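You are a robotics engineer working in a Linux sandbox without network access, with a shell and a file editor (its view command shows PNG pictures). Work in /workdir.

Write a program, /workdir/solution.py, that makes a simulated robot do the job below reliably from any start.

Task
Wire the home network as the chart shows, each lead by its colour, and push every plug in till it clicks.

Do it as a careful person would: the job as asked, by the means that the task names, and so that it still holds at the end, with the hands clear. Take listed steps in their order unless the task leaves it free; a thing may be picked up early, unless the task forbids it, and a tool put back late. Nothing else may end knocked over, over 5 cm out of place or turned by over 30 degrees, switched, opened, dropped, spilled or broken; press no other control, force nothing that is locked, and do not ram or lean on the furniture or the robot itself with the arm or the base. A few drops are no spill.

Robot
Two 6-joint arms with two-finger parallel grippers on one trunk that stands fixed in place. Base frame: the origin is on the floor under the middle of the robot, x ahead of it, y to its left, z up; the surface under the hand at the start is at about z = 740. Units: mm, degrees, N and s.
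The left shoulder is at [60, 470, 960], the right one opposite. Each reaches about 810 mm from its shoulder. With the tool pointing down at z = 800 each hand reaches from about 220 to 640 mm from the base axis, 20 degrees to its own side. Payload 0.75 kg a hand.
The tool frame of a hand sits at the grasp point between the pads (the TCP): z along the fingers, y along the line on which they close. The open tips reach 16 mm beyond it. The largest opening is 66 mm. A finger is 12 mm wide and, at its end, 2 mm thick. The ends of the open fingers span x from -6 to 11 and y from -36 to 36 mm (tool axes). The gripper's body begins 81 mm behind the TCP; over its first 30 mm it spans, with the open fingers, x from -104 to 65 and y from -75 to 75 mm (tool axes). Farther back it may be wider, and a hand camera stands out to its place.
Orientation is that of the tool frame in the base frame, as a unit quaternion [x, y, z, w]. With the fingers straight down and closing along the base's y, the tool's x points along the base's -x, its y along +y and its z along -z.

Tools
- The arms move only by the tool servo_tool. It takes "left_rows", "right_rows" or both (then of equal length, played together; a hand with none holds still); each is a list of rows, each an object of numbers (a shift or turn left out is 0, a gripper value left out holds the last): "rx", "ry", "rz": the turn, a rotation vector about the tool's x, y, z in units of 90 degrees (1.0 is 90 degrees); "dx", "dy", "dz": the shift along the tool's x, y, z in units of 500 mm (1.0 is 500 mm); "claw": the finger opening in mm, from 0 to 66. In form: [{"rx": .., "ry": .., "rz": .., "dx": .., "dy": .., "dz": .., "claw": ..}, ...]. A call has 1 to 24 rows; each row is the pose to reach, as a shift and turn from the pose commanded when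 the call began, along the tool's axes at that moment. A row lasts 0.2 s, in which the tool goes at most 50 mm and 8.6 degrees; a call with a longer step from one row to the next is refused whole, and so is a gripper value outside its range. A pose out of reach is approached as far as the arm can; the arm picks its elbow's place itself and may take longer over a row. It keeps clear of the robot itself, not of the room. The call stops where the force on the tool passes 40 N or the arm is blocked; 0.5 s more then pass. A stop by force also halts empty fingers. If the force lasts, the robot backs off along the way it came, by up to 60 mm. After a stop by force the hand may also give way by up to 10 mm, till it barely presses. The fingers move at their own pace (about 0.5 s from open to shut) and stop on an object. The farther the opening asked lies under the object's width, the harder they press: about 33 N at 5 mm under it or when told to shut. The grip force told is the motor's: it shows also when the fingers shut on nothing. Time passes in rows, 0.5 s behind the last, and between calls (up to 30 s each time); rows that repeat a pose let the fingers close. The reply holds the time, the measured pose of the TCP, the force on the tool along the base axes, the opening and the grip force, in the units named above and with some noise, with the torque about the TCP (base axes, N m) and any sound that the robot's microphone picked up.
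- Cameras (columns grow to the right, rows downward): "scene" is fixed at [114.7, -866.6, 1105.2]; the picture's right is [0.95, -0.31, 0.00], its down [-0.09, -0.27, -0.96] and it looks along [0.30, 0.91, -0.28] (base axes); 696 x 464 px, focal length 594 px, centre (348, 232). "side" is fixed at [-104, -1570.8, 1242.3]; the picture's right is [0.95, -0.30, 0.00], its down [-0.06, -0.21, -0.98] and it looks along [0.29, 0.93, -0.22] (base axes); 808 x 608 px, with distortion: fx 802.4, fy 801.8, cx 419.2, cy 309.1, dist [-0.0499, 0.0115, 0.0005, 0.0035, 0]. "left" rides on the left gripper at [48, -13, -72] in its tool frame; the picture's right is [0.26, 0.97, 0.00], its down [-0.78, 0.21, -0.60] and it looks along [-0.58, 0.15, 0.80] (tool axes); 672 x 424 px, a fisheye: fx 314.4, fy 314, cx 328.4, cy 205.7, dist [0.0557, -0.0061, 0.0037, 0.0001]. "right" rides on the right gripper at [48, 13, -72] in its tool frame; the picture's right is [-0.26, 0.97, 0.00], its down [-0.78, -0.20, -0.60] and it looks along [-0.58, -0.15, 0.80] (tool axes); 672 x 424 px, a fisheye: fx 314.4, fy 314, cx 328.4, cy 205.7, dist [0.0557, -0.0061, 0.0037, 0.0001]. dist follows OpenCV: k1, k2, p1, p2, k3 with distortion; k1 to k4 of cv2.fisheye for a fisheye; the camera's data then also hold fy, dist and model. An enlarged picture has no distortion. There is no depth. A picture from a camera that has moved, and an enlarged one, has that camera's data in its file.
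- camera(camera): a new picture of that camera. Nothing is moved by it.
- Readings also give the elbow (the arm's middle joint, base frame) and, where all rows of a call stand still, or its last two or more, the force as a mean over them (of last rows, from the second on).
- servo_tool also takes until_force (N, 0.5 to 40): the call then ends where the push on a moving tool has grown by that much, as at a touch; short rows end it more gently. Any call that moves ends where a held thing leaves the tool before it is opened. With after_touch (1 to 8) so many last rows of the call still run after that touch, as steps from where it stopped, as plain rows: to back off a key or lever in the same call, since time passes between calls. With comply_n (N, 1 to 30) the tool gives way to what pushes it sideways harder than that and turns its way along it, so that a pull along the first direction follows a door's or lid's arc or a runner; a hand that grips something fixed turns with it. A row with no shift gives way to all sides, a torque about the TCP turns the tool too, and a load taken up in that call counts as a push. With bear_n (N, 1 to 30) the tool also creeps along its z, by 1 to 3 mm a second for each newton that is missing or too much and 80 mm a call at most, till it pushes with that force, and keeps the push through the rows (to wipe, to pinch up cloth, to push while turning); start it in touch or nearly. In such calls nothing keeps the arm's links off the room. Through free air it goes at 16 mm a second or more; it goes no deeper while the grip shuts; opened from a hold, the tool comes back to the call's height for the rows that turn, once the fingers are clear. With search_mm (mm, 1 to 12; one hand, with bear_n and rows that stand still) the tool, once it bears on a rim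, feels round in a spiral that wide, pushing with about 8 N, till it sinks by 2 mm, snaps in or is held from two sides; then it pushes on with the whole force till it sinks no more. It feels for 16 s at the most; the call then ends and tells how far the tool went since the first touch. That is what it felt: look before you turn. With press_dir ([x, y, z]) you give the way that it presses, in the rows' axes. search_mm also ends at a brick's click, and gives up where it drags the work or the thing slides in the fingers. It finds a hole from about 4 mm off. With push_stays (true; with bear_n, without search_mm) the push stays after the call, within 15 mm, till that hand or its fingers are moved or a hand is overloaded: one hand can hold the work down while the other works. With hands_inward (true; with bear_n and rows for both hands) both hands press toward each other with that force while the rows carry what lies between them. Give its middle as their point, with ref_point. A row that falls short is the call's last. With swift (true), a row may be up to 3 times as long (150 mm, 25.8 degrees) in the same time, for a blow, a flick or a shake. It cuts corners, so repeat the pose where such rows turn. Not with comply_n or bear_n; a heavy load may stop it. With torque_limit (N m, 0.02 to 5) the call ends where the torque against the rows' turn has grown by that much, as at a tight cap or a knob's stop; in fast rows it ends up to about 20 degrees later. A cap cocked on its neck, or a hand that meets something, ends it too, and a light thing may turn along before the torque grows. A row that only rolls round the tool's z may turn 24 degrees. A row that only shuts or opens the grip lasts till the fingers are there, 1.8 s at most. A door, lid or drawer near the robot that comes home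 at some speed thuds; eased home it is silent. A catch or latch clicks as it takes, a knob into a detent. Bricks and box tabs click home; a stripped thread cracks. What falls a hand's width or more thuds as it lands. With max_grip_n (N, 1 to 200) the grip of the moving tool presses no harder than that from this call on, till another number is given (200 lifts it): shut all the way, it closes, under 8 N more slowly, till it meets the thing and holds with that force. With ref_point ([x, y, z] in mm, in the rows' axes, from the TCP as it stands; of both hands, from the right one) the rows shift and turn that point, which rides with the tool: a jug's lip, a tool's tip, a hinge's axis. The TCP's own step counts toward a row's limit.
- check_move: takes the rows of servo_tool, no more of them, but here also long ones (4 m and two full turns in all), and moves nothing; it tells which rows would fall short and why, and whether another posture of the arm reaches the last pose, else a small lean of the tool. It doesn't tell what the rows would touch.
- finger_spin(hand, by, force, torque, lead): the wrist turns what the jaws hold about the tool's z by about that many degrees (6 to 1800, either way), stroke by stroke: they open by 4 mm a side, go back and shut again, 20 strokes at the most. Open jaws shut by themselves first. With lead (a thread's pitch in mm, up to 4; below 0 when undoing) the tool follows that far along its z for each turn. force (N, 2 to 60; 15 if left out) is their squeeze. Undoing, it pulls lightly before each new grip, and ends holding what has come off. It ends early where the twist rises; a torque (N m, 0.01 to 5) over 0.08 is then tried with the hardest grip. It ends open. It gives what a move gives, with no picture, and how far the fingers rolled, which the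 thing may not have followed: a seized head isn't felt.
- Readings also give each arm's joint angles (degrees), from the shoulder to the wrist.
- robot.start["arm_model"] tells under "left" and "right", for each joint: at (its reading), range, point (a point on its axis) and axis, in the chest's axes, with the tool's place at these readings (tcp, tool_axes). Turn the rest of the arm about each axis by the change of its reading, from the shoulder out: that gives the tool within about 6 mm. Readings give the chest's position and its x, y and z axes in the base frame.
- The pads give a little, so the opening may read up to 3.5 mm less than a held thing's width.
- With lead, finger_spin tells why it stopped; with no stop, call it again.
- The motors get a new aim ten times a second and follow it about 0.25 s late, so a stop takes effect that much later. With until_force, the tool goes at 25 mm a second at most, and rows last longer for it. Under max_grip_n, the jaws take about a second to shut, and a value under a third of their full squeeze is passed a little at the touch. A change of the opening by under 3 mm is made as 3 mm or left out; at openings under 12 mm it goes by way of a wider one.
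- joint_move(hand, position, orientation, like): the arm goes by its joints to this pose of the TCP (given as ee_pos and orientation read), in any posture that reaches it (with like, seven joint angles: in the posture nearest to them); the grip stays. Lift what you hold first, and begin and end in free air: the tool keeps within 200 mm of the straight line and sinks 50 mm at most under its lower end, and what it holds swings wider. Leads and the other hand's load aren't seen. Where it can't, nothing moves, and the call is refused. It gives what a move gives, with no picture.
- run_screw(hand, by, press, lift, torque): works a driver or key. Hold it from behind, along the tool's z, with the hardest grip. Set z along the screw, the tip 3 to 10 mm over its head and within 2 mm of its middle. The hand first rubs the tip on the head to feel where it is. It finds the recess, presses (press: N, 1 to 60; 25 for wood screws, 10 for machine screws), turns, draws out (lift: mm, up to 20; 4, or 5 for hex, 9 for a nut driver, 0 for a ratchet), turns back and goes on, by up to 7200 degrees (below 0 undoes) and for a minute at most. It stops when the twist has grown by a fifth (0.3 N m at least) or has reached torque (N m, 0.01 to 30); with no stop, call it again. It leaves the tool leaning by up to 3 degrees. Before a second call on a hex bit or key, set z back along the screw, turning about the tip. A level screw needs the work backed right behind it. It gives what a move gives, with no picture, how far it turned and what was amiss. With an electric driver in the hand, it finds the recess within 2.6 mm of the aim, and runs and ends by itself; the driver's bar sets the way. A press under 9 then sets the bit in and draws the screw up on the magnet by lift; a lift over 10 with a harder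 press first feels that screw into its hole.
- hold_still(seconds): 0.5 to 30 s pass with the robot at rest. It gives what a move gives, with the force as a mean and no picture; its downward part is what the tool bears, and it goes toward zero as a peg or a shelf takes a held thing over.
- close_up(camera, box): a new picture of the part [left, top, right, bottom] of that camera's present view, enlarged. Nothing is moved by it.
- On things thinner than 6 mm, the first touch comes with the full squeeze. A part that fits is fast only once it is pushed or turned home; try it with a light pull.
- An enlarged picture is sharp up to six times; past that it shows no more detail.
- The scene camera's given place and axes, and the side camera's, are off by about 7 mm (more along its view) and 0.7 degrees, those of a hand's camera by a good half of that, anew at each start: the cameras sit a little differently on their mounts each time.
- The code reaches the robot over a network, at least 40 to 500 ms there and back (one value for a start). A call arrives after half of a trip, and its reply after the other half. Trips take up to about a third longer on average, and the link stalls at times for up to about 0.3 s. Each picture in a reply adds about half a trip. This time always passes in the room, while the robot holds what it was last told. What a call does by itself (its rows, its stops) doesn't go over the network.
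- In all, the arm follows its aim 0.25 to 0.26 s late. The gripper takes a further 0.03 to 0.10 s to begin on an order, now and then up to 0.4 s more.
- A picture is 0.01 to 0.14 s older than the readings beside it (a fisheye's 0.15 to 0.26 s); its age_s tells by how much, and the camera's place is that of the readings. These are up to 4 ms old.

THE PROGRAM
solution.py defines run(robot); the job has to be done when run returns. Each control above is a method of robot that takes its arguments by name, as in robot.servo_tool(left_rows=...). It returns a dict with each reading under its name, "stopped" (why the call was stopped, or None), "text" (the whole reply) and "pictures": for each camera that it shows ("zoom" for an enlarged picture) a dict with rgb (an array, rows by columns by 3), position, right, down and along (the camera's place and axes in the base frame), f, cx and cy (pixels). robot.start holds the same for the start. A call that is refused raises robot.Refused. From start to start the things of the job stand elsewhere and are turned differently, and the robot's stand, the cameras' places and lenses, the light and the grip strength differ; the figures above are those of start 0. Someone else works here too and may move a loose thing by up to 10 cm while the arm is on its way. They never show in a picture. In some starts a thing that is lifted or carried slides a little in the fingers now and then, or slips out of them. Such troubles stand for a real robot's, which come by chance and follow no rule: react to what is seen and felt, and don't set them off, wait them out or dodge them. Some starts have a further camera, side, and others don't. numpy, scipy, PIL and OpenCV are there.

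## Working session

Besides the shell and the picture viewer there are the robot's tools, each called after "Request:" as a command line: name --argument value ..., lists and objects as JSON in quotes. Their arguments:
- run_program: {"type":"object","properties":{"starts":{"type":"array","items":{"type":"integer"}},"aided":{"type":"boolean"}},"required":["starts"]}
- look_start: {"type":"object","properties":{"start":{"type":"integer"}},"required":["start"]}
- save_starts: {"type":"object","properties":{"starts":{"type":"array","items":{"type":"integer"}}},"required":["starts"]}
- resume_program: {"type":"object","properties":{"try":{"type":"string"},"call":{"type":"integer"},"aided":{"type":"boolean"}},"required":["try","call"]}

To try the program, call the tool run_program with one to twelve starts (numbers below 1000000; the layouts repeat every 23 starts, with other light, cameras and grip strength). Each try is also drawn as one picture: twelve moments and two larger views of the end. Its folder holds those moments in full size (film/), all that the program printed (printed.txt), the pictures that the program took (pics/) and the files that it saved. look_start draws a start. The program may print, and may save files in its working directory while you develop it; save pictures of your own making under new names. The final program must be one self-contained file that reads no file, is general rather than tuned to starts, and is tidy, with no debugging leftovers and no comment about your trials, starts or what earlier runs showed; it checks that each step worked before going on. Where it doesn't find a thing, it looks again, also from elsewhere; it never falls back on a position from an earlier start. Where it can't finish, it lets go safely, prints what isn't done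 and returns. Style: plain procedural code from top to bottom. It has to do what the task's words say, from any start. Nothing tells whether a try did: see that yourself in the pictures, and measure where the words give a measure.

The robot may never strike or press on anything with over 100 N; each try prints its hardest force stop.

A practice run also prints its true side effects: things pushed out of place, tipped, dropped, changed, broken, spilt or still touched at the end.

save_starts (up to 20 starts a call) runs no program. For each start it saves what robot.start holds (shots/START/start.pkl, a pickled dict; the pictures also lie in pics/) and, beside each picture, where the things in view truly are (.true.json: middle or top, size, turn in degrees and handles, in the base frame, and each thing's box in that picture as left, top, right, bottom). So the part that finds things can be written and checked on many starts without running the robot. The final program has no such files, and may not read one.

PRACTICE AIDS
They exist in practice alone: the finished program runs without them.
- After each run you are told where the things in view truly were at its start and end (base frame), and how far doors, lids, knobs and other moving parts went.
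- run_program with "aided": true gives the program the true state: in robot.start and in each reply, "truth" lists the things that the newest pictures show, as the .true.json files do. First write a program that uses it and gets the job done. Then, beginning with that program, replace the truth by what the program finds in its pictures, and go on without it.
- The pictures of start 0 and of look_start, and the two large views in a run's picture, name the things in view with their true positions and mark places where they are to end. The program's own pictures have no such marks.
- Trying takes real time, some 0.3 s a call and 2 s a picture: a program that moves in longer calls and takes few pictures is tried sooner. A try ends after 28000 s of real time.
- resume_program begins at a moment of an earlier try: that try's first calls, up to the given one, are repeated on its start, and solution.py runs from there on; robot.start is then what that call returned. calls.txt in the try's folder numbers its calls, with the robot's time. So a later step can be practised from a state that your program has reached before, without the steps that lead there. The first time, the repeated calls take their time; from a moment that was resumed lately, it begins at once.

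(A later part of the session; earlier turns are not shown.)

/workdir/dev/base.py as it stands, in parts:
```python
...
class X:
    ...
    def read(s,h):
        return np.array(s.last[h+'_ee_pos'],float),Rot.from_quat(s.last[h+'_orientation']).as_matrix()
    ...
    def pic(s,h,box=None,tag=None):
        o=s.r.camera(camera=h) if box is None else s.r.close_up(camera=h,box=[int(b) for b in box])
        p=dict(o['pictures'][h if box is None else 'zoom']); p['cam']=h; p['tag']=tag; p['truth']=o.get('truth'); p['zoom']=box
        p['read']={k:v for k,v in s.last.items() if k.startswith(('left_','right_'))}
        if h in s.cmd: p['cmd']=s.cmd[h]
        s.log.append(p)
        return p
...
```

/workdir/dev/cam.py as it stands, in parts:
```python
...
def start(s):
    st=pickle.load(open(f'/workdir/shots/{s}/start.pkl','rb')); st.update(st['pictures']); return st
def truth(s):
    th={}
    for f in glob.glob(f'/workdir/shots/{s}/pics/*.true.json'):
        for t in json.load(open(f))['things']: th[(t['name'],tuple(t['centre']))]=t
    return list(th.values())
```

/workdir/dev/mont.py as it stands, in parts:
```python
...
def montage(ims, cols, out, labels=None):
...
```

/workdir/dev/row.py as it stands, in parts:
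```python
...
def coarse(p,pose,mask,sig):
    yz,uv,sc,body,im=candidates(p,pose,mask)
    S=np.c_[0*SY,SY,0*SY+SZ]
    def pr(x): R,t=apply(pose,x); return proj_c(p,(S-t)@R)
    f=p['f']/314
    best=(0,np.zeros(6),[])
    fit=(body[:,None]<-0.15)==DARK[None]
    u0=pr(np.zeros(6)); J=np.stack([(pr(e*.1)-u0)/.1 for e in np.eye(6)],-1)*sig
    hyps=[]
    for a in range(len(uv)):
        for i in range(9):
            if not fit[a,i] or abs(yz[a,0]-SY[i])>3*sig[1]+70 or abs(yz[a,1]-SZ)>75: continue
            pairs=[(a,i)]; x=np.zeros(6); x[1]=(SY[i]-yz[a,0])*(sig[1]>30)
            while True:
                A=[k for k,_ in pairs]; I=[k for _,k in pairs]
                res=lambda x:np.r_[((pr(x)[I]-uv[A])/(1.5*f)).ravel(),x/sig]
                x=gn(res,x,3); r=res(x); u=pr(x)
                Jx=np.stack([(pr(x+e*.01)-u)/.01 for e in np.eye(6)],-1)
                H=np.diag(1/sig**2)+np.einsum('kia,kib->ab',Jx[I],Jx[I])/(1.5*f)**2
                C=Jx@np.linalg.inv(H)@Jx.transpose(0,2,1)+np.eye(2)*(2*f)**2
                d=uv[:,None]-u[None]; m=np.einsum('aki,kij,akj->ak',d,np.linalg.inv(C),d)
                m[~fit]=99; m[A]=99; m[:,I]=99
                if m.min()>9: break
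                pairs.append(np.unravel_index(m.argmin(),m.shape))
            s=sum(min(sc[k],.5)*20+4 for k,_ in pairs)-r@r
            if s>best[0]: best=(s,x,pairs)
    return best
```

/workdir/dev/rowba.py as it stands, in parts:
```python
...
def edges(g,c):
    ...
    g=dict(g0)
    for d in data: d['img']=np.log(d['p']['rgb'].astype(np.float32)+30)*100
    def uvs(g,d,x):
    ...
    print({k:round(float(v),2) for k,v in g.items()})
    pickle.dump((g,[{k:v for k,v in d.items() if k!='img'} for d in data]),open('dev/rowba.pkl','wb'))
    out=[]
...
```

View /workdir/start0/pics/000_scene.png

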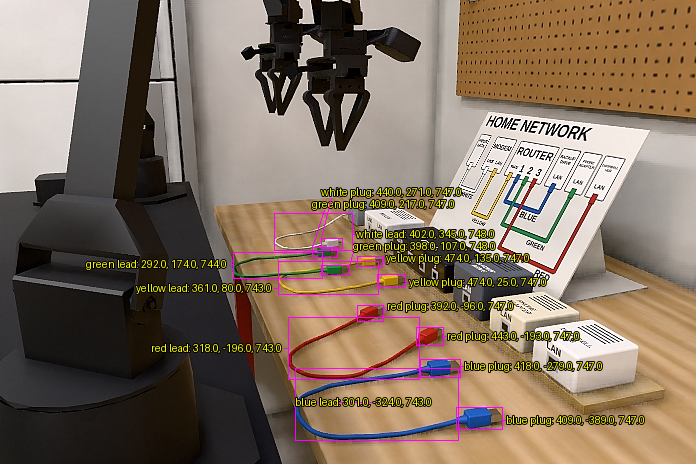

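```bash
cd /workdir && cat > /tmp/a.py <<'E'
import sys; sys.path.insert(0,'dev')
from cam import *; from mont import *
L=pickle.load(open('runs/005_start3/log.pkl','rb'))
print([(i,p['cam'],p['tag']) for i,p in enumerate(L)])
ims=[L[i]['rgb'][:,:,::-1] for i in (3,4,5,7,9,12)]
montage(ims,2,'viz/a.png')
print(L[4]['truth'])
print(L[4].keys())
E
python3 /tmp/a.py; cat runs/005_start3/calls.txt | head -20; ls runs/005_start3
```

```text
[(0, 'right', 'finger'), (1, 'right', 'finger'), (2, 'right', 'finger'), (3, 'right', 'finger'), (4, 'right', 'row'), (5, 'right', 'row'), (6, 'right', 'row'), (7, 'right', 'row'), (8, 'right', 'row'), (9, 'right', 'row'), (10, 'right', 'row'), (11, 'right', 'row'), (12, 'right', 'row'), (13, 'left', 'finger'), (14, 'left', 'finger'), (15, 'left', 'finger'), (16, 'left', 'finger'), (17, 'left', 'row'), (18, 'left', 'row'), (19, 'left', 'row'), (20, 'left', 'row'), (21, 'left', 'row'), (22, 'left', 'row'), (23, 'left', 'row'), (24, 'left', 'row'), (25, 'left', 'row'), (26, 'scene', 'scene')]
[{'name': 'yellow lead', 'centre': [305.0, 39.0, 743.0], 'corners': [[377.0, -38.0, 747.0], [407.0, 68.0, 747.0], [265.0, 95.0, 742.0], [244.0, 12.0, 742.0]], 'top_z': 747.0}, {'name': 'yellow plug', 'centre': [428.0, 62.0, 747.0], 'size': [15.0, 15.0, 49.0], 'yaw': -106.0, 'tilt': 90, 'foot_top_z': [740.0, 755.0]}, {'name': 'yellow plug', 'centre': [399.0, -44.0, 747.0], 'size': [15.0, 15.0, 49.0], 'yaw': -106.0, 'tilt': 90, 'foot_top_z': [740.0, 755.0]}, {'name': 'blue lead', 'centre': [283.0, -154.0, 743.0], 'corners': [[336.0, -237.0, 747.0], [383.0, -168.0, 747.0], [251.0, -93.0, 742.0], [217.0, -155.0, 742.0]], 'top_z': 747.0}, {'name': 'blue plug', 'centre': [400.0, -182.0, 747.0], 'size': [15.0, 15.0, 49.0], 'yaw': -129.0, 'tilt': 90, 'foot_top_z':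 [740.0, 755.0]}, {'name': 'blue plug', 'centre': [356.0, -247.0, 747.0], 'size': [15.0, 15.0, 49.0], 'yaw': -114.0, 'tilt': 90, 'foot_top_z': [740.0, 755.0]}, {'name': 'green lead', 'centre': [347.0, 200.0, 743.0], 'corners': [[423.0, 127.0, 747.0], [447.0, 234.0, 747.0], [302.0, 247.0, 742.0], [290.0, 164.0, 742.0]], 'top_z': 747.0}, {'name': 'green plug', 'centre': [469.0, 230.0, 747.0], 'size': [15.0, 15.0, 49.0], 'yaw': -102.0, 'tilt': 90, 'foot_top_z': [740.0, 755.0]}, {'name': 'green plug', 'centre': [445.0, 122.0, 747.0], 'size': [15.0, 15.0, 49.0], 'yaw': -102.0, 'tilt': 90, 'foot_top_z': [740.0, 755.0]}, {'name': 'red lead', 'centre': [332.0, -165.0, 744.0], 'corners': [[291.0, -209.0, 742.0], [431.0, -209.0, 748.0], [412.0, -97.0, 747.0], [274.0, -131.0, 747.0]], 'top_z': 748.0}, {'name': 'red plug', 'centre': [434.0, -93.0, 747.0], 'size': [15.0, 15.0, 49.0], 'yaw': -81.0, 'tilt': 90, 'foot_top_z': [740.0, 755.0]}, {'name': 'red plug', 'centre': [453.0, -207.0, 747.0], 'size': [15.0, 15.0, 49.0], 'yaw': -84.0, 'tilt': 90, 'foot_top_z': [740.0, 755.0]}, {'name': 'white lead', 'centre': [400.0, 350.0, 748.0], 'corners': [[346.0, 286.0, 742.0], [527.0, 395.0, 773.0], [527.0, 395.0, 773.0], [338.0, 362.0, 742.0]], 'top_z': 775.0}, {'name': 'white plug', 'centre': [436.0, 278.0, 747.0], 'size': [15.0, 15.0, 46.0], 'yaw': -83.0, 'tilt': 90, 'foot_top_z': [740.0, 755.0]}]
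dict_keys(['position', 'right', 'down', 'along', 'f', 'cx', 'cy', 'fy', 'dist', 'model', 'age_s', 'rgb', 'cam', 'tag', 'truth', 'zoom', 'read', 'cmd'])
1 2.4 s servo_tool
2 5.2 s servo_tool
3 5.3 s camera
4 7.2 s servo_tool
5 7.3 s camera
6 9.1 s servo_tool
7 9.2 s camera
8 11.1 s servo_tool
9 11.2 s camera
10 13.3 s servo_tool
11 13.4 s camera
12 15.6 s servo_tool
13 15.7 s camera
14 18.8 s servo_tool
15 18.9 s camera
16 21.0 s servo_tool
17 21.1 s camera
18 23.7 s servo_tool
19 23.8 s camera
20 26.1 s servo_tool
calls.txt
film
film.png
log.pkl
pics
printed.txt
solution.py
```

View /workdir/viz/a.png

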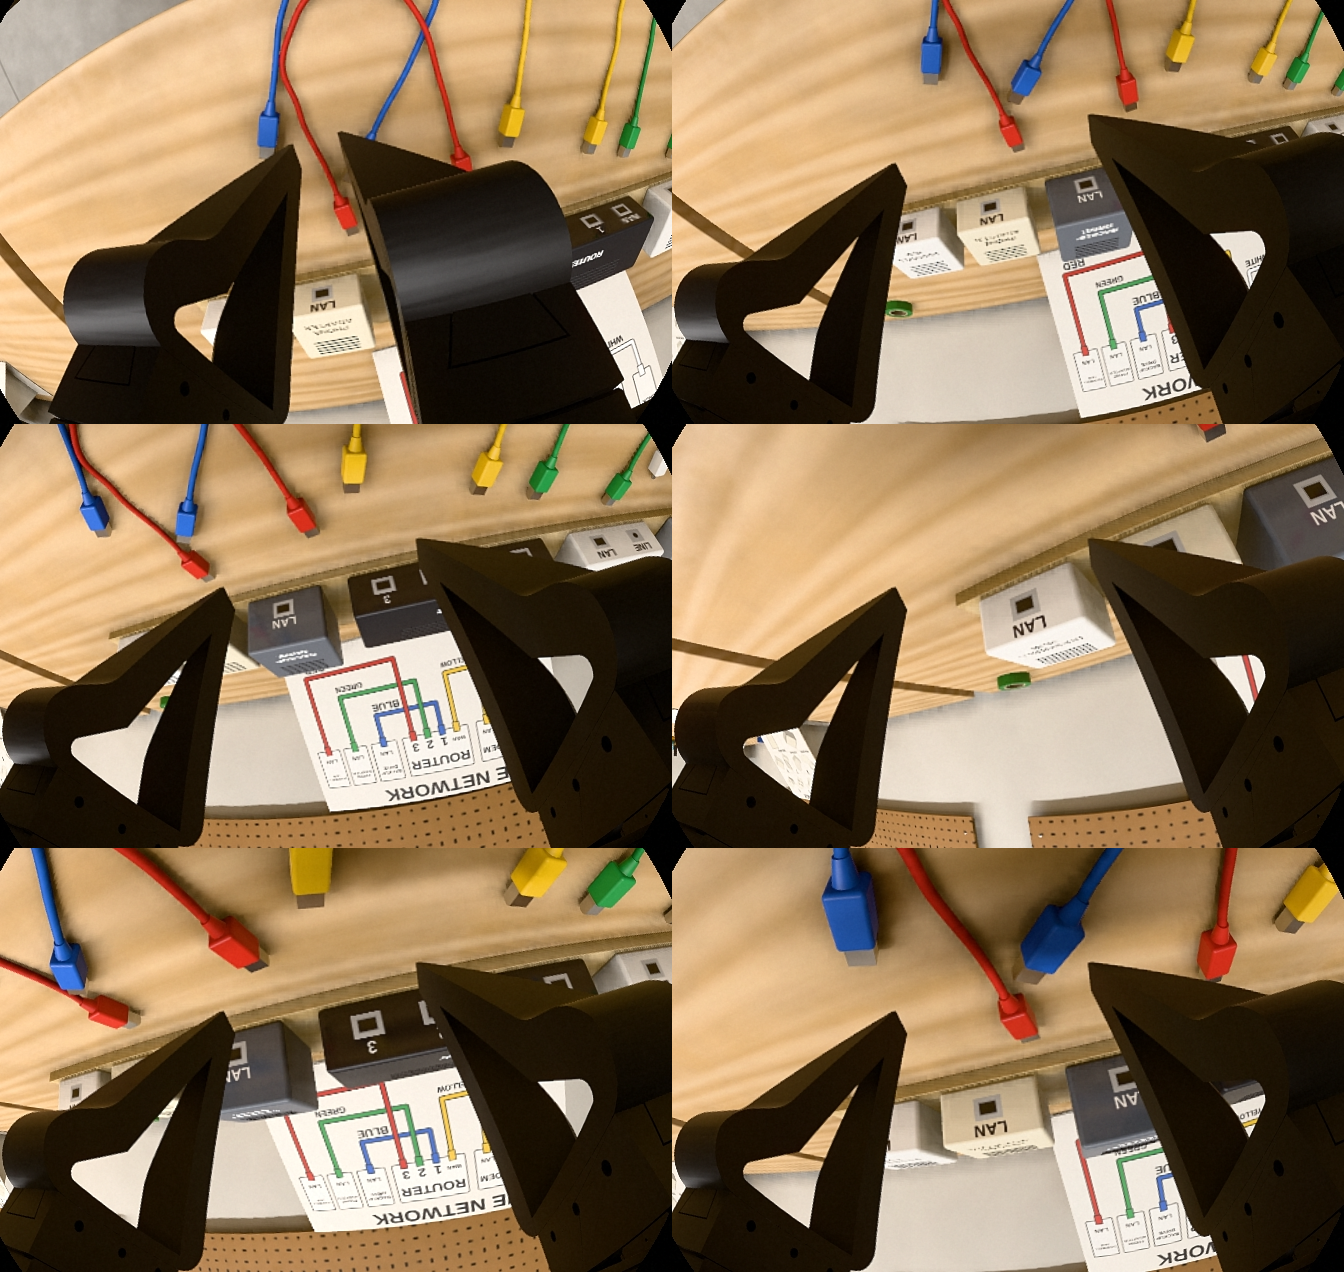

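```bash
cd /workdir && sed -e "s/d\['img'\]=np.log(d\['p'\]\['rgb'\].astype(np.float32)+30)\*100/d['img']=d['p']['rgb'].astype(np.float32)/" -e "s#dev/rowba.pkl#dev/rowba2.pkl#" dev/rowba.py > dev/rowba2.py && time python3 dev/rowba2.py; cat dev/t_coarse.py
```

```text
90
5 [0.28, 0.59, 0.34, 1.22, 0.72, 3.11, 5.74]
5 [0.17, 0.32, 0.16, 0.83, 0.67, 2.07, 5.79]
5 [0.1, 0.27, 0.1, 0.38, 0.75, 1.66, 5.77]
4 [0.1, 0.24, 0.1, 0.3, 0.73, 1.24, 5.23]
4 [0.1, 0.24, 0.1, 0.28, 0.74, 0.72, 5.21]
3 [0.1, 0.18, 0.1, 0.25, 0.7, 0.44, 2.51]
3 [0.1, 0.18, 0.1, 0.23, 0.7, 0.26, 2.48]
2 [0.1, 0.17, 0.1, 0.21, 0.63, 0.23, 1.17]
2 [0.09, 0.17, 0.09, 0.2, 0.63, 0.15, 1.17]
2 [0.09, 0.17, 0.09, 0.19, 0.63, 0.14, 1.16]
2 [0.09, 0.17, 0.09, 0.18, 0.63, 0.13, 1.15]
2 [0.09, 0.17, 0.09, 0.18, 0.63, 0.13, 1.15]
{'y0': 240.04, 'y1': 180.16, 'y3': 25.07, 'y4': -24.92, 'y6': -180.15, 'y7': -285.62, 'y8': -386.27, 'fw': 11.16, 'fh': 9.16, 'hw': 6.51, 'hh': 4.52, 'pr': 3.2, 'j0': 325.23, 'j1': 394.73, 'm0': 145.1, 'm1': 274.93, 'r0': -109.76, 'r1': 109.6, 'b0': -222.61, 'b1': -137.81, 'p0': -325.69, 'p1': -245.84, 'd0': -426.24, 'd1': -346.24, 'top': 60.58, 'topb': 75.78, 'topj': 55.1, 'bot': 11.41, 'dep': 84.44, 'depj': 83.84, 'rad': 3.28, 'face': 0.48, 'bx': -12.0, 'vx': 53.41, 'vp': 6.2, 'vw': 2.2, 'vxj': 53.0}
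import sys,time; sys.path.insert(0,'dev')
from row import *; from mont import *
data=[];out=[]
for st,run in [(0,'004'),(1,'005'),(3,'005'),(6,'005'),(11,'005'),(16,'005'),(20,'005')]:
    L=pickle.load(open(f'runs/{run}_start{st}/log.pkl','rb')); s0=start(st)
    E={h:calib(s0[h],h,66) for h in('left','right')}
    y0=[t for t in truth(st) if t['name']=='white lead'][0]['corners']; y0=max(y0,key=lambda c:c[0]); 
    O=np.array([y0[0]+10,y0[1]-365,740.])
    prev=None
    for i,p in enumerate(L):
        h=p['cam']
        if h=='scene' or p['tag']=='finger': continue
        R,t=campose(p); pose=(R,t-O); m=fmask(p,h,66,E[h])
        if p['zoom'] is None:
            t0=time.time(); s,x,pairs=coarse(p,pose,m,np.array([10,15,10,3,3,3.]))
            print(st,i,h,round(s),len(pairs),x,round(time.time()-t0,2))
        data.append(dict(p=p,mask=m,pose=apply(pose,x),st=st,i=i,n=len(pairs),O=O,E=E[h]))
pickle.dump(data,open('dev/rowdata.pkl','wb'))
real	2m44.727s
user	4m28.851s
sys	0m0.374s
```

```bash
cd /workdir && mkdir -p src && cat > src/a_geom.py <<'E'
import cv2
import numpy as np
from scipy.ndimage import gaussian_filter1d
from scipy.spatial.transform import Rotation

X, Y, Z = np.eye(3)
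DOWN = np.diag([-1.0, 1.0, -1.0])


def unit(v):
    v = np.asarray(v, float)
    return v / np.maximum(np.linalg.norm(v, axis=-1, keepdims=True), 1e-9)


def turn(degrees):
    return Rotation.from_rotvec(degrees, degrees=True).as_matrix()


def angles(R):
    return Rotation.from_matrix(R).as_rotvec(degrees=True)


def orthonormal(R):
    u, _, vt = np.linalg.svd(R)
    return u @ vt


def tool_axes(pitch, yaw=0.0):
    """Fingers straight down, swung forward by pitch, then turned about the vertical by yaw."""
    return turn(Z * yaw) @ turn(-Y * pitch) @ DOWN


def shifted(pose, x):
    """A pose (axes, place) after a shift x[:3] and a turn x[3:] about its own origin."""
    return turn(x[3:]) @ pose[0], pose[1] + x[:3]


def chain(a, b):
    return a[0] @ b[0], a[0] @ b[1] + a[1]


def inverse(a):
    return a[0].T, -a[0].T @ a[1]


def jacobian(f, x, eps=1e-3):
    r = f(x)
    return r, np.stack([(f(x + eps * e) - r) / eps for e in np.eye(len(x))], -1)


def least_squares(f, x, rounds):
    for _ in range(rounds):
        r, J = jacobian(f, x)
        x = x - np.linalg.solve(J.T @ J + 1e-6 * np.eye(len(x)), J.T @ r)
    return x


def pixels(pic, Q):
    """Pixels of points given in the camera's own axes."""
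    x, y, z = Q[..., 0], Q[..., 1], Q[..., 2]
    if pic.get("model") == "fisheye":
        r = np.hypot(x, y) + 1e-9
        t = np.arctan2(r, z)
        s = t * np.polyval(list(pic["dist"][::-1]) + [1], t * t) / r
    else:
        s = 1 / np.maximum(z, 1e-3)
    return np.stack([pic["f"] * x * s + pic["cx"] - 0.5, pic.get("fy", pic["f"]) * y * s + pic["cy"] - 0.5], -1)


def project(pic, pose, P):
    return pixels(pic, (np.asarray(P, float) - pose[1]) @ pose[0])


def rays(pic, uv):
    """Unit rays of pixels, in the camera's own axes."""
    a = (uv[..., 0] + 0.5 - pic["cx"]) / pic["f"]
    b = (uv[..., 1] + 0.5 - pic["cy"]) / pic.get("fy", pic["f"])
    if pic.get("model") != "fisheye":
        return unit(np.stack([a, b, np.ones_like(a)], -1))
    r = np.hypot(a, b) + 1e-9
    t = r
    for _ in range(12):
        t = r / np.polyval(list(pic["dist"][::-1]) + [1], t * t)
    return np.stack([a / r * np.sin(t), b / r * np.sin(t), np.cos(t)], -1)


def sample(img, uv, mode=cv2.INTER_LINEAR, outside=None):
    m = uv.reshape(-1, uv.shape[-2], 2).astype(np.float32)
    border = cv2.BORDER_REPLICATE if outside is None else cv2.BORDER_CONSTANT
    out = cv2.remap(img, m[..., 0], m[..., 1], mode, borderMode=border, borderValue=outside or 0)
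    return out.reshape(uv.shape[:-1] + img.shape[2:])


def find_edges(img, uv, normal, polarity, reach, blur=1.0):
    """Offset along each normal to the best edge within reach, and its strength."""
    s = np.arange(-reach - 3, reach + 3.01, 0.5)
    along = np.c_[-normal[:, 1], normal[:, 0]]
    line = uv[:, None] + s[None, :, None] * normal[:, None]
    profile = sum(sample(img, line + k * along[:, None]) for k in (-1, 0, 1)) / 3
    g = gaussian_filter1d(profile, 2 * blur, axis=1, order=1) * 2
    polarity = np.broadcast_to(polarity, len(uv))[:, None]
    if g.ndim == 3:
        g = np.sqrt((g ** 2).mean(2)) * (g.mean(2) * polarity >= 0)
    else:
        g = np.where(polarity == 0, abs(g), g * polarity)
    peak = (g >= np.roll(g, 1, 1)) & (g > np.roll(g, -1, 1)) & (abs(s) <= reach)
    score = np.where(peak, g * np.exp(-0.5 * (s / reach) ** 2), 0)
    k = np.clip(score.argmax(1), 1, len(s) - 2)
    i = np.arange(len(k))
    a, b, c = g[i, k - 1], g[i, k], g[i, k + 1]
    offset = s[k] + 0.5 * np.clip(0.5 * (a - c) / np.minimum(a - 2 * b + c, -1e-6), -1, 1)
    return offset, np.where(score[i, k] > 0, b, 0)


def fill_hull(mask, pic, Q):
    """Paint the outline of the convex body with corners Q (camera axes) into mask."""
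    d = unit(Q)
    mid = unit(d.mean(0))
    e1 = unit(np.cross(mid, Y))
    flat = np.c_[d @ e1, d @ np.cross(mid, e1)] / np.maximum(d @ mid, 0.05)[:, None]
    hull = Q[cv2.convexHull(flat.astype(np.float32), returnPoints=False)[:, 0]]
    f = np.linspace(0, 1, 8)[None, :, None]
    ring = (hull[:, None] * (1 - f) + np.roll(hull, -1, 0)[:, None] * f).reshape(-1, 3)
    if pic.get("model") != "fisheye":
        ring[:, 2] = np.maximum(ring[:, 2], 2)
    cv2.fillPoly(mask, [np.round(np.clip(pixels(pic, ring), -9000, 9000)).astype(np.int32)], 1)


def grow(mask, radius):
    k = 2 * int(round(radius)) + 1
    return cv2.dilate(mask.astype(np.uint8), cv2.getStructuringElement(cv2.MORPH_ELLIPSE, (k, k))) > 0


E
cat > src/b_finger.py <<'E'
# Outline of a finger in the tool frame (y from its inner face): from, to, samples, side of the picture it faces.
FINGER_EDGES = [((9.7, 4.39, 11), (16.85, 20.2, -25), 16, 1),
                ((6.4, -0.07, 16.2), (1.4, -0.07, 16.2), 5, -1),
                ((-3.5, 0.61, 9), (-21.55, 5.66, -40), 16, -1)]
FINGER_PARTS = [[(8.7, 0, 16.3), (8.7, 2.2, 16.3), (-0.9, 0, 16.3), (-0.9, 2.2, 16.3), (-29, 7.6, -60),
                 (19, 4, -38), (19.5, 26, -38), (-29, 30, -60)],
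                [(19, 3, -38), (19, 30, -38), (26, 5, -47), (26, 32, -47), (27, 32, -57), (27, 6, -57),
                 (22, 32, -72), (20, 6, -72), (-29, 7.6, -60), (-29, 8, -72), (-29, 32, -72)]]


def given_pose(pic):
    axes = np.array([pic["right"], pic["down"], pic["along"]], float).T
    return orthonormal(axes), np.array(pic["position"], float)


def finger_outline(pic, mount, gap):
    places, normals = [], []
    for side in (-1, 1):
        for a, b, count, facing in FINGER_EDGES:
            P = np.linspace(a, b, count)
            P[:, 1] = side * (P[:, 1] + gap / 2)
            uv = project(pic, mount, P)
            d = unit(project(pic, mount, P + 0.5 * unit(P[-1] - P[0])) - uv)
            places.append(uv)
            normals.append(np.c_[d[:, 1], -d[:, 0]] * facing * side)
    return np.vstack(places), np.vstack(normals)


def calibrate_mount(pic, mount, gap):
    """The camera's true place on the hand, from the outline of the fingers."""
    img = 100 * np.log(cv2.cvtColor(pic["rgb"], cv2.COLOR_RGB2GRAY).astype(np.float32) + 40)
    x = np.zeros(6)
    for reach in (30, 15, 6, 3, 2):
        uv, n = finger_outline(pic, shifted(mount, x), gap)
        offset, strength = find_edges(img, uv, n, 1, reach)
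        found = uv + n * offset[:, None]

        def miss(x):
            return ((finger_outline(pic, shifted(mount, x), gap)[0] - found) * n).sum(1) / max(reach / 6, 0.3)

        for _ in range(4):
            w = (strength > 8) / np.sqrt(1 + miss(x) ** 2)
            x = least_squares(lambda x: np.r_[miss(x) * w, x / [3, 3, 4, 0.3, 0.3, 0.3]], x, 1)
    return shifted(mount, x)


def finger_mask(pic, mount, gap, margin=3):
    """Where the picture shows the hand's own fingers, or nothing at all."""
    mask = np.zeros(pic["rgb"].shape[:2], np.uint8)
    for side in (-1, 1):
        for part in FINGER_PARTS:
            P = np.array(part, float)
            P[:, 1] = side * (P[:, 1] + gap / 2)
            fill_hull(mask, pic, (P - mount[1]) @ mount[0])
    mask = grow(mask, margin * pic["f"] / 314)
    if pic.get("model") == "fisheye":
        v, u = np.mgrid[:mask.shape[0], :mask.shape[1]]
        mask |= np.hypot(u - pic["cx"], v - pic["cy"]) > 1.18 * pic["f"]
    return mask


E
cat > src/c_row.py <<'E'
# The row of devices. Its frame is the frame of the whole job: x = 0 on the fronts, y = 0 in the middle of the
# router, z = 0 on the table.
SOCKET_NAMES = ["modem LINE", "modem LAN", "router WAN", "router 1", "router 2", "router 3",
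                "backup drive", "phone adapter", "doorbell hub"]
SOCKET_Z = 32.0
SOCKETS = np.array([[0, y, SOCKET_Z] for y in (240, 180, 75, 25, -25, -75, -180, -285, -385)])
ON_DARK_CASE = np.array([0, 0, 1, 1, 1, 1, 1, 0, 0], bool)
CASES = [(325, 395, 55), (145, 275, 60.6), (-110, 110, 60.6), (-222.5, -137.5, 75.7), (-325, -245, 60.6),
         (-425, -345, 60.6)]
CASE_FRONT, CASE_BACK, CASE_BOTTOM, CASE_ROUNDING = 0.5, 85.0, 11.5, 3.2


def socket_marks(pic, pose, mask):
    """Dark holes in lighter frames, seen on the plane of the fronts."""
    y, z = np.arange(620, -620, -1.0), np.arange(150, -80, -1.0)
    uv = project(pic, pose, np.stack(np.broadcast_arrays(0.0, y[None], z[:, None]), -1))
    grey = cv2.cvtColor(pic["rgb"], cv2.COLOR_RGB2GRAY).astype(np.float32)
    img = np.log(sample(grey, uv) + 25)
    seen = sample((~mask).astype(np.uint8), uv, cv2.INTER_NEAREST, 0)

    def mean(w, h, right=0, down=0):
        return np.roll(cv2.blur(img, (w, h)), (-down, -right), (0, 1))

    frame = np.array([mean(3, 9, -9), mean(3, 9, 9), mean(13, 3, 0, -7), mean(13, 3, 0, 7)])
    collar = np.array([mean(5, 9, -7), mean(5, 9, 7), mean(9, 3, 0, -6), mean(9, 3, 0, 6)])
    score = np.maximum(frame.min(0) - mean(9, 5) - 0.5 * np.ptp(frame, axis=0),
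                       collar.min(0) - mean(3, 3) - np.ptp(collar, axis=0))
    score *= cv2.erode(seen, np.ones((15, 19), np.uint8), borderValue=0)
    i, j = np.nonzero((score == cv2.dilate(score, np.ones((15, 15), np.uint8))) & (score > 0.12))
    best = np.argsort(-score[i, j])[:14]
    i, j = i[best], j[best]
    dark = np.minimum(mean(3, 9, -15), mean(3, 9, 15))[i, j] - frame.mean(0)[i, j] < -0.15
    return np.c_[y[j], z[i]], uv[i, j], score[i, j], dark


def match_sockets(pic, pose, mask, doubt):
    """The camera pose that best explains the socket marks, with its score and the number of sockets matched."""
    yz, uv, score, dark = socket_marks(pic, pose, mask)
    fits = dark[:, None] == ON_DARK_CASE[None]

    def expected(x):
        return project(pic, shifted(pose, x), SOCKETS)

    best = (pose, 0.0, 0)
    for mark, socket in zip(*np.nonzero(fits)):
        if abs(yz[mark, 0] - SOCKETS[socket, 1]) > 3 * doubt[1] + 70 or abs(yz[mark, 1] - SOCKET_Z) > 85:
            continue
        marks, sockets, x = [mark], [socket], np.zeros(6)
        x[1] = SOCKETS[socket, 1] - yz[mark, 0]

        def miss(x):
            return np.r_[(expected(x)[sockets] - uv[marks]).ravel() / 1.5, x / doubt]

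        while True:
            x = least_squares(miss, x, 3)
            u, J = jacobian(expected, x)
            known = np.diag(doubt ** -2) + np.einsum("kia,kib->ab", J[sockets], J[sockets]) / 1.5 ** 2
            spread = J @ np.linalg.inv(known) @ J.transpose(0, 2, 1) + 4 * np.eye(2)
            d = uv[:, None] - u[None]
            far = np.einsum("aki,kij,akj->ak", d, np.linalg.inv(spread), d)
            far[~fits] = far[marks] = far[:, sockets] = 99
            if far.min() > 9:
                break
            a, k = np.unravel_index(far.argmin(), far.shape)
            marks.append(a)
            sockets.append(k)
        total = (20 * np.minimum(score[marks], 0.5) + 4).sum() - (miss(x) ** 2).sum()
        if total > best[1]:
            best = (shifted(pose, x), total, len(marks))
    return best


def row_edges(eye, filled):
    """Samples on the row's visible edges: place, direction, outward normal, polarity, weight, spread."""
    out = []

    def add(a, b, count, normal, polarity, weight, spread, rounding=0.0):
        P, t = np.linspace(a, b, count), unit(np.subtract(b, a))
        n = np.tile(normal, (count, 1))
        if rounding:
            n = unit(np.cross(t, P - eye))
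            n *= np.sign(n @ normal)[:, None]
        out.append(np.c_[P + rounding * n, np.tile(t, (count, 1)), n, np.tile([polarity, weight, spread], (count, 1))])

    for k, (_, y, z) in enumerate(SOCKETS):
        rings = [(11.15, 9.15, -1, 1.0) if ON_DARK_CASE[k] else (11.15, 9.15, 1, 0.7)]
        if k > 0 and k not in filled:
            rings.append((6.5, 4.5, 1, 1.0))
        for w, h, polarity, weight in rings:
            for s in (-1, 1):
                if k not in filled or s > 0:
                    add((0, y - w + 2, z + s * h), (0, y + w - 2, z + s * h), 5, s * Z, polarity, weight, 0.3)
                if k not in filled:
                    add((0, y + s * w, z - h + 2), (0, y + s * w, z + h - 2), 4, s * Y, polarity, weight, 0.3)
    r, m = CASE_ROUNDING, 7
    front, back, bottom = CASE_FRONT + r, CASE_BACK - r, CASE_BOTTOM
    for y0, y1, top in CASES:
        count = int((y1 - y0) / 13)
        add((front, y0 + m, bottom + r), (front, y1 - m, bottom + r), count, -X - Z, 0, 0.3, 0.5, r)
        if eye[2] > top + 8:
            add((back, y0 + m, top - r), (back, y1 - m, top - r), count, X + Z, 0, 0.6, 0.5, r)
        for y, s in ((y0 + r, -1), (y1 - r, 1)):
            beside = (eye[1] - y) * s
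            if beside < -2:
                add((front, y, bottom + m), (front, y, top - m), 5, s * Y - X, 0, 0.6, 0.5, r)
                if eye[2] > top + 8:
                    add((m, y, top - r), (back - m, y, top - r), 6, s * Y + Z, 0, 0.6, 0.5, r)
            if beside > 28:
                add((back, y, bottom + m), (back, y, top - m), 4, s * Y + X, 0, 0.6, 0.5, r)
    E = np.vstack(out)
    d = E[:, :3] - eye
    for y0, y1, top in CASES:
        a, b = ([2, y0 + 2, 14] - eye) / d, ([CASE_BACK - 2, y1 - 2, top - 2] - eye) / d
        enter, leave = np.minimum(a, b).max(1), np.maximum(a, b).min(1)
        E[(enter < leave) & (enter < 0.97), 10] = 0
    E = E[E[:, 10] > 0]
    return E[:, :3], E[:, 3:6], E[:, 6:9], E[:, 9], E[:, 10], E[:, 11]


def in_view(pic, mask, uv, border=4):
    h, w = mask.shape
    u, v = np.round(uv).astype(int).T
    ok = (u > border) & (u < w - 1 - border) & (v > border) & (v < h - 1 - border)
    ok[ok] = ~mask[v[ok], u[ok]]
    return ok


def fit_row(pic, pose, mask, prior, doubt, filled, reaches):
    """Refine a camera pose on the row's edges. Gives the pose, the edge samples that fit and their share."""
    img = pic["rgb"].astype(np.float32)
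    hits, share = 0, 0.0
    for reach in reaches:
        P, T, N, polarity, weight, spread = row_edges(pose[1], filled)
        uv = project(pic, pose, P)
        t = unit(project(pic, pose, P + 0.2 * T) - uv)
        n = np.c_[t[:, 1], -t[:, 0]]
        scale = ((project(pic, pose, P + 0.2 * N) - uv) * n).sum(1) / 0.2
        n *= np.sign(scale)[:, None]
        ok = in_view(pic, mask, uv) & ((P - pose[1]) @ pose[0][:, 2] > 10) & ((abs(scale) > 0.6) | (polarity == 0))
        if ok.sum() < 12:
            return pose, 0, 0.0
        P, uv, n, weight = P[ok], uv[ok], n[ok], weight[ok]
        offset, strength = find_edges(img, uv, n, polarity[ok], reach, 0.8)
        found = uv + n * offset[:, None]
        spread = np.maximum(spread[ok], spread[ok] * reach / 2)
        weight = weight * np.clip(strength / 8, 0, 1) * (strength > 2) * np.clip(200 / np.linalg.norm(P - pose[1], axis=1), 0, 1)

        def miss(x):
            return ((project(pic, shifted(pose, x), P) - found) * n).sum(1) / spread

        def stray(x):
            R, p = shifted(pose, x)
            return np.r_[p - prior[1], angles(R @ prior[0].T)] / doubt

        x = np.zeros(6)
        for _ in range(3):
            w = 0.5 * weight / np.sqrt(1 + miss(x) ** 2)
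            x = least_squares(lambda x: np.r_[miss(x) * w, stray(x)], x, 1)
        good = (abs(miss(x) * spread) < 0.8) & (strength > 2)
        hits, share = int(good.sum()), good.mean()
        pose = shifted(pose, x)
    return pose, hits, share


E
cat > /tmp/a.py <<'E'
import sys,time; sys.path.insert(0,'dev')
from cam import start,truth,pickle
exec(open('src/a_geom.py').read()+open('src/b_finger.py').read()+open('src/c_row.py').read())
np.set_printoptions(precision=2,suppress=True,linewidth=200)
def rd(r,h): return Rotation.from_quat(r[h+'_orientation']).as_matrix(),np.array(r[h+'_ee_pos'],float)
for st,run in [(1,'005'),(3,'005'),(11,'005')]:
    L=pickle.load(open(f'runs/{run}_start{st}/log.pkl','rb')); s0=start(st)
    M={h:calibrate_mount(s0[h],chain(inverse(rd(s0,h)),given_pose(s0[h])),66) for h in('left','right')}
    y0=[t for t in truth(st) if t['name']=='white lead'][0]['corners']; y0=max(y0,key=lambda c:c[0]); print(y0)
    for i,p in enumerate(L):
        h=p['cam']
        if h=='scene' or p['tag']=='finger': continue
        t0=time.time()
        r=rd(p['read'],h); pose=chain((r[0],r[1]-[505,35,740]),M[h]); m=finger_mask(p,M[h],66)
        c,s,n=match_sockets(p,pose,m,np.array([30,80,10,3,3,3.]))
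        f,hits,share=fit_row(p,c,m,pose,np.array([30,80,10,3,3,3.]),[],(5,4,3,2,2))
        T=chain(f,inverse(M[h]))
        print(st,i,h,n,round(s),hits,round(share,2),r[1]-T[1],angles(T[0]@r[0].T),round(time.time()-t0,2))
E
python3 /tmp/a.py
```

```text
[527.0, 345.0, 773.0]
1 4 right 2 26 138 0.79 [520.07 -12.69 740.14] [-2.75 -0.48  2.97] 0.15
1 5 right 6 81 277 0.86 [519.91 -14.01 738.72] [-2.92 -1.13  2.24] 0.18
1 6 right 6 81 211 0.83 [521.35 -13.7  741.51] [-3.24 -0.64  2.68] 0.21
1 7 right 3 39 136 0.82 [518.2  -15.02 737.5 ] [-3.17 -0.11  2.68] 0.13
1 8 right 3 39 173 0.86 [520.04 -15.1  740.93] [-3.11 -1.44  2.42] 0.1
1 9 right 7 94 297 0.9 [519.97 -15.25 738.34] [-3.12 -1.45  2.09] 0.2
1 10 right 4 53 237 0.89 [520.17 -15.11 738.67] [-3.26 -1.01  2.29] 0.17
1 11 right 3 26 71 0.35 [525.78 -12.02 745.07] [-0.96 -2.5   1.56] 0.16
1 12 right 2 17 52 0.33 [524.02 -24.38 738.34] [ 3.29 -1.31 -1.94] 0.12
1 17 left 4 55 172 0.87 [519.22 -18.06 739.21] [ 1.09 -0.62  2.53] 0.14
1 18 left 4 54 263 0.88 [520.12 -16.95 739.33] [ 0.05 -1.68  2.62] 0.18
1 19 left 3 41 134 0.85 [519.4  -17.52 739.2 ] [ 0.34 -0.29  2.09] 0.14
1 20 left 2 27 75 0.77 [518.75 -15.64 737.24] [ 0.1  -1.31  1.7 ] 0.09
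1 21 left 1 13 111 0.74 [520.74 -15.66 740.48] [-0.06 -0.22  1.9 ] 0.07
1 22 left 4 55 209 0.89 [520.8  -15.19 738.67] [-0.55 -1.89  2.03] 0.15
1 23 left 3 42 130 0.49 [517.    34.37 739.55] [-0.88 -0.23  0.87] 0.14
1 24 left 2 28 59 0.36 [506.32  42.82 743.44] [-0.67  4.27  0.64] 0.12
1 25 left 2 27 83 0.82 [520.54 -17.01 738.4 ] [-0.03 -1.1   1.48] 0.1
[527.0, 395.0, 773.0]
3 4 right 4 55 158 0.78 [529.29  39.09 744.58] [ 1.19  1.38 -0.22] 0.15
3 5 right 4 55 174 0.88 [526.19  41.54 744.03] [ 0.2   2.33 -0.37] 0.15
3 6 right 4 55 162 0.89 [528.71  39.91 745.05] [ 0.98  0.61 -1.03] 0.15
3 7 right 2 27 108 0.84 [527.49  44.54 744.31] [ 0.51  0.97 -1.31] 0.1
3 8 right 2 27 119 0.81 [522.57  44.14 741.21] [ 0.5   0.96 -1.4 ] 0.09
3 9 right 3 40 171 0.89 [523.54  44.83 744.05] [-0.22  2.28 -1.05] 0.12
3 10 right 4 53 192 0.94 [523.86  45.48 743.39] [ 0.18  2.18 -1.04] 0.2
3 11 right 1 14 100 0.83 [524.55  44.83 742.11] [ 0.54  1.12 -1.41] 0.09
3 12 right 1 14 85 0.87 [525.41  44.93 746.22] [ 0.33 -0.28 -1.15] 0.09
3 17 left 3 41 132 0.86 [525.21  30.14 741.15] [-1.03  1.37  2.25] 0.11
3 18 left 5 68 218 0.87 [524.47  28.44 743.12] [-0.82  1.19  2.21] 0.18
3 19 left 3 41 148 0.9 [524.76  29.06 742.12] [-1.39  1.    2.47] 0.16
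3 20 left 1 14 57 0.58 [522.43  26.14 741.15] [-0.99  0.86  2.  ] 0.08
3 21 left 3 31 85 0.33 [503.99 123.5  745.69] [-3.07  2.72 -1.38] 0.14
3 22 left 4 54 199 0.93 [521.98  26.69 742.73] [-0.86  0.96  2.5 ] 0.16
3 23 left 4 50 197 0.9 [522.21  26.44 742.06] [-1.07  1.05  2.63] 0.15
3 24 left 2 27 122 0.86 [522.81  27.15 741.08] [-1.03  1.16  2.89] 0.1
3 25 left 2 27 86 0.79 [523.47  27.16 740.01] [-0.96  0.93  2.81] 0.09
[527.0, 495.0, 773.0]
11 4 right 5 62 158 0.86 [526.05 135.4  742.45] [ 1.12 -0.05 -2.66] 0.16
11 5 right 5 67 267 0.91 [525.67 136.5  743.94] [ 1.25 -0.09 -2.37] 0.16
11 6 right 2 27 95 0.48 [518.36  33.06 744.18] [ 2.19  0.7  -1.64] 0.1
11 7 right 1 13 41 0.48 [508.7  134.89 740.93] [ 0.61  1.56 -0.22] 0.1
11 8 right 1 12 51 0.59 [517.05 141.73 741.9 ] [1.13 1.5  0.83] 0.09
11 9 right 3 39 177 0.91 [523.97 137.92 742.35] [ 1.59  0.3  -2.22] 0.12
11 10 right 2 24 76 0.42 [523.82  37.5  741.32] [ 1.7   0.81 -2.38] 0.14
11 11 right 2 27 77 0.65 [527.27  37.55 741.1 ] [ 1.86 -1.08 -2.03] 0.08
11 12 right 2 25 83 0.78 [525.02 138.11 744.85] [ 1.47 -1.23 -2.56] 0.12
11 17 left 4 53 164 0.82 [523.76 134.4  739.04] [-0.43 -0.66  2.11] 0.13
11 18 left 6 74 231 0.83 [524.52 136.05 740.41] [-0.96 -1.18  2.29] 0.2
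11 19 left 5 67 222 0.91 [522.29 135.81 737.42] [-0.62 -0.26  2.04] 0.17
11 20 left 4 53 161 0.91 [521.83 137.11 737.8 ] [-0.7  -1.    1.92] 0.14
11 21 left 5 65 205 0.9 [522.57 136.39 740.48] [-0.98 -0.35  1.88] 0.16
11 22 left 4 52 166 0.81 [523.9  136.42 739.87] [-1.33 -1.17  1.9 ] 0.13
11 23 left 4 42 39 0.22 [481.59  82.37 758.3 ] [0.55 2.84 5.22] 0.15
11 24 left 2 26 158 0.89 [522.97 136.19 739.75] [-0.92 -0.86  2.01] 0.11
11 25 left 2 26 127 0.92 [522.52 136.56 740.1 ] [-0.86 -1.01  1.96] 0.11
```

```bash
cd /workdir && python3 - <<'E'
s=open('src/c_row.py').read()
s=s.replace("SOCKET_Z = 32.0","SOCKET_Z = 33.0").replace("(325, 395, 55), (145, 275, 60.6), (-110, 110, 60.6), (-222.5, -137.5, 75.7), (-325, -245, 60.6),\n         (-425, -345, 60.6)","(325, 395, 56), (145, 275, 61.6), (-110, 110, 61.6), (-222.5, -137.5, 76.7), (-325, -245, 61.6),\n         (-425, -345, 61.6)").replace("0.5, 85.0, 11.5, 3.2","0.5, 85.0, 12.4, 3.2")
open('src/c_row.py','w').write(s)
E
cat > dev/exp.py <<'E'
import pickle
np.set_printoptions(precision=2,suppress=True,linewidth=220)
LOG=[];PICS=[];OUT=open('log.txt','w')
def say(*a): print(*a,file=OUT,flush=True)
def save(): pickle.dump(dict(calls=LOG,pics=PICS),open('log.pkl','wb'))
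def take(hand,reply):
    n=hand['name']
    hand['read']=(Rotation.from_quat(reply[n+'_orientation']).as_matrix(),np.array(reply[n+'_ee_pos'],float))
    hand['gap']=reply[n+'_finger_gap']; hand['force']=np.array(reply[n+'_force']); hand['q']=reply[n+'_joint angles']
def new_hand(robot,n,O):
    hand=dict(name=n,robot=robot,side=1 if n=='left' else -1,dR=np.eye(3),dp=-np.array(O,float))
    take(hand,robot.start); pic=robot.start['pictures'][n]
    hand['cmd']=hand['read']
    hand['mount']=calibrate_mount(pic,chain(inverse(hand['read']),given_pose(pic)),hand['gap'])
    return hand
def where(hand): return hand['dR']@hand['read'][0],hand['read'][1]+hand['dp']
def nudge(hand,shift,spin=np.zeros(3),claw=None,step=30,hold=1,tag='',**kw):
    R0,p0=hand['cmd']
    d=R0.T@shift; rv=R0.T@spin
    n=min(int(max(1,np.ceil(np.linalg.norm(d)/step),np.ceil(np.linalg.norm(rv)/6))),24-hold)
    rows=[]
    for k in list(range(1,n+1))+[n]*hold:
        r=dict(zip(('dx','dy','dz','rx','ry','rz'),map(float,np.r_[d/500,rv/90]*k/n)))
        if claw is not None: r['claw']=claw
        rows.append(r)
    q0=hand['q']
    o=hand['robot'].servo_tool(**{hand['name']+'_rows':rows},**kw); take(hand,o)
    hand['cmd']=(turn(spin)@R0,p0+shift)
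    extra=[l for l in o['text'].split('\n') if not l.startswith(('left','right','chest','time'))]
    LOG.append(dict(h=hand['name'],cmd=hand['cmd'],read=hand['read'],q=hand['q'],q0=q0,F=hand['force'],kw=kw,stopped=o['stopped'],tag=tag,gap=hand['gap']))
    say(' ',len(LOG),tag,hand['name'],'d',shift,'at',where(hand)[1],'lag',hand['read'][1]-hand['cmd'][1],angles(hand['read'][0]@hand['cmd'][0].T),'F',hand['force'],'gap',hand['gap'],o[hand['name']+'_gripper_force'],o['stopped'] or '',extra or '',{k:v for k,v in o.items() if 'sound' in k} or '')
    hand['reply']=o
    return o
def goto(hand,pose,tol=3,tries=4,**kw):
    for k in range(tries):
        R,p=where(hand); e=pose[1]-p; a=hand['dR'].T@angles(pose[0]@R.T)
        if k and np.linalg.norm(e)<tol and np.linalg.norm(a)<max(tol,1): break
        o=nudge(hand,e,a,**kw)
        if o['stopped']: break
    say('goto',pose[1],'err',where(hand)[1]-pose[1],angles(where(hand)[0]@pose[0].T))
def snap(hand,tag='',box=None):
    r=hand['robot']; n=hand['name']
    o=r.camera(camera=n) if box is None else r.close_up(camera=n,box=[int(b) for b in box])
    p=dict(o['pictures'][n if box is None else 'zoom']); p.update(cam=n,tag=tag,truth=o.get('truth'),mount=hand['mount'],gap=hand['gap'],read=hand['read'],tool=where(hand),zoom=box)
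    PICS.append(p); return p
def look(hand,tag='',doubt=(4,4,4,1,1,1),filled=(),extra=None):
    pic=snap(hand,tag); doubt=np.array(doubt,float)
    prior=chain(where(hand),hand['mount']); mask=finger_mask(pic,hand['mount'],hand['gap'])
    c,s,n=match_sockets(pic,prior,mask,doubt)
    pose,hits,share=fit_row(pic,c,mask,prior,doubt,filled,(5,4,3,2,2))
    if share>0.55 and hits>30:
        R,p=chain(pose,inverse(hand['mount'])); hand['dR']=R@hand['read'][0].T; hand['dp']=p-hand['read'][1]
    pic['tool']=where(hand); pic['ok']=share
    say('look',len(PICS)-1,tag,n,hits,round(share,2),hand['dp'],angles(hand['dR']))
    return pic
def origin(robot):
    for t in robot.start['truth']:
        if t['name']=='white lead':
            c=max(t['corners'],key=lambda c:c[0]); return np.array([c[0]-2,c[1]-360,740.])
def plugs(truth,O,colour):
    return [(np.array(t['centre'])-O,t['yaw']+90,t['tilt']) for t in truth if t['name']==colour+' plug']
E
cat > dev/e1.py <<'E'
def run(robot):
    O=origin(robot); say(O)
    R=new_hand(robot,'right',O)
    goto(R,(tool_axes(25),np.array([-180,-170,180.])),tol=10)
    pic=look(R,'over',(10,10,10,3,3,3))
    P=sorted(plugs(pic['truth'],O,'red'),key=lambda p:p[0][1]); say(P)
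    c,yaw,_=P[0]; pitch=35; A=tool_axes(pitch,yaw); f=turn(Z*yaw)@X
    g=np.array([c[0],c[1],20.3])-2*f
    goto(R,(A,g+[0,0,45]-20*f),claw=36,tol=2); look(R,'pre')
    goto(R,(A,g+[0,0,8]),tol=1); look(R,'pre2')
    goto(R,(A,g),tol=0.7); look(R,'at')
    nudge(R,np.zeros(3),claw=0,hold=4,tag='grip'); pic=look(R,'held'); say(plugs(pic['truth'],O,'red'))
    snap(R,'heldzoom',(200,0,440,240))
    goto(R,(A,g+[0,0,50]),tol=5); pic=look(R,'lifted'); say(plugs(pic['truth'],O,'red'))
    snap(R,'liftedzoom',(200,0,440,240))
    A=tool_axes(pitch); s=SOCKETS[8]
    for d in ([-60,0,60],[-45,0,45],[-45,0,25],[-45,0,12.8]):
        goto(R,(A,s+d),tol=1); pic=look(R,'stand'); say(plugs(pic['truth'],O,'red'))
        snap(R,'standzoom',(200,0,440,240))
    goto(R,(A,s+[-33,0,12.8]),tol=.5); pic=look(R,'near'); say(plugs(pic['truth'],O,'red'))
    for k in range(12):
        o=nudge(R,X*3,tag='push'); pic=snap(R,'push'); say(plugs(pic['truth'],O,'red'))
        if o['stopped']: break
    say(o['text'])
    nudge(R,np.zeros(3),claw=36,hold=4,tag='open')
    nudge(R,np.array([-30,0,50.])); pic=look(R,'after'); say(plugs(pic['truth'],O,'red'))
    save()
E
cat src/a_geom.py src/b_finger.py src/c_row.py dev/exp.py dev/e1.py > solution.py
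```

```text
(no output)
```

Request:
run_program --starts '[0]' --aided true

```text
start 0: the program ran to its end; ended at 75 s after 74 calls; force stops 0; side effects: none; picture: runs/006_start0/film.png
truly, at the start (base frame, mm): yellow lead middle [361.0, 80.0, 743.0]; yellow plug middle [474.0, 135.0, 747.0], turned -90.0 degrees; yellow plug middle [474.0, 25.0, 747.0], turned -90.0 degrees; blue lead middle [301.0, -324.0, 743.0]; blue plug middle [418.0, -279.0, 747.0], turned -95.0 degrees; blue plug middle [409.0, -389.0, 747.0], turned -95.0 degrees; green lead middle [292.0, 174.0, 744.0]; green plug middle [409.0, 217.0, 747.0], turned -96.0 degrees; green plug middle [398.0, 107.0, 748.0], turned -96.0 degrees; red lead middle [318.0, -196.0, 743.0]; red plug middle [392.0, -96.0, 747.0], turned -63.0 degrees; red plug middle [443.0, -193.0, 747.0], turned -63.0 degrees; white lead middle [402.0, 345.0, 748.0]; white plug middle [440.0, 271.0, 747.0], turned -82.0 degrees
truly, at the end (base frame, mm): yellow lead middle [361.0, 80.0, 743.0]; yellow plug middle [474.0, 135.0, 747.0], turned -90.0 degrees; yellow plug middle [474.0, 25.0, 747.0], turned -90.0 degrees; blue lead middle [301.0, -324.0, 743.0]; blue plug middle [418.0, -279.0, 747.0], turned -95.0 degrees; blue plug middle [409.0, -389.0, 747.0], turned -95.0 degrees; green lead middle [292.0, 174.0, 744.0]; green plug middle [409.0, 217.0, 747.0], turned -96.0 degrees; green plug middle [398.0, 107.0, 748.0], turned -96.0 degrees; red lead middle [358.0, -263.0, 744.0]; red plug middle [398.0, -103.0, 747.0], turned -30.0 degrees; red plug middle [494.0, -343.0, 749.0], turned -96.0 degrees; white lead middle [402.0, 345.0, 748.0]; white plug middle [440.0, 271.0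, 747.0], turned -82.0 degrees; insulating tape middle [840.0, -550.0, 749.0], turned -75.0 degrees
```

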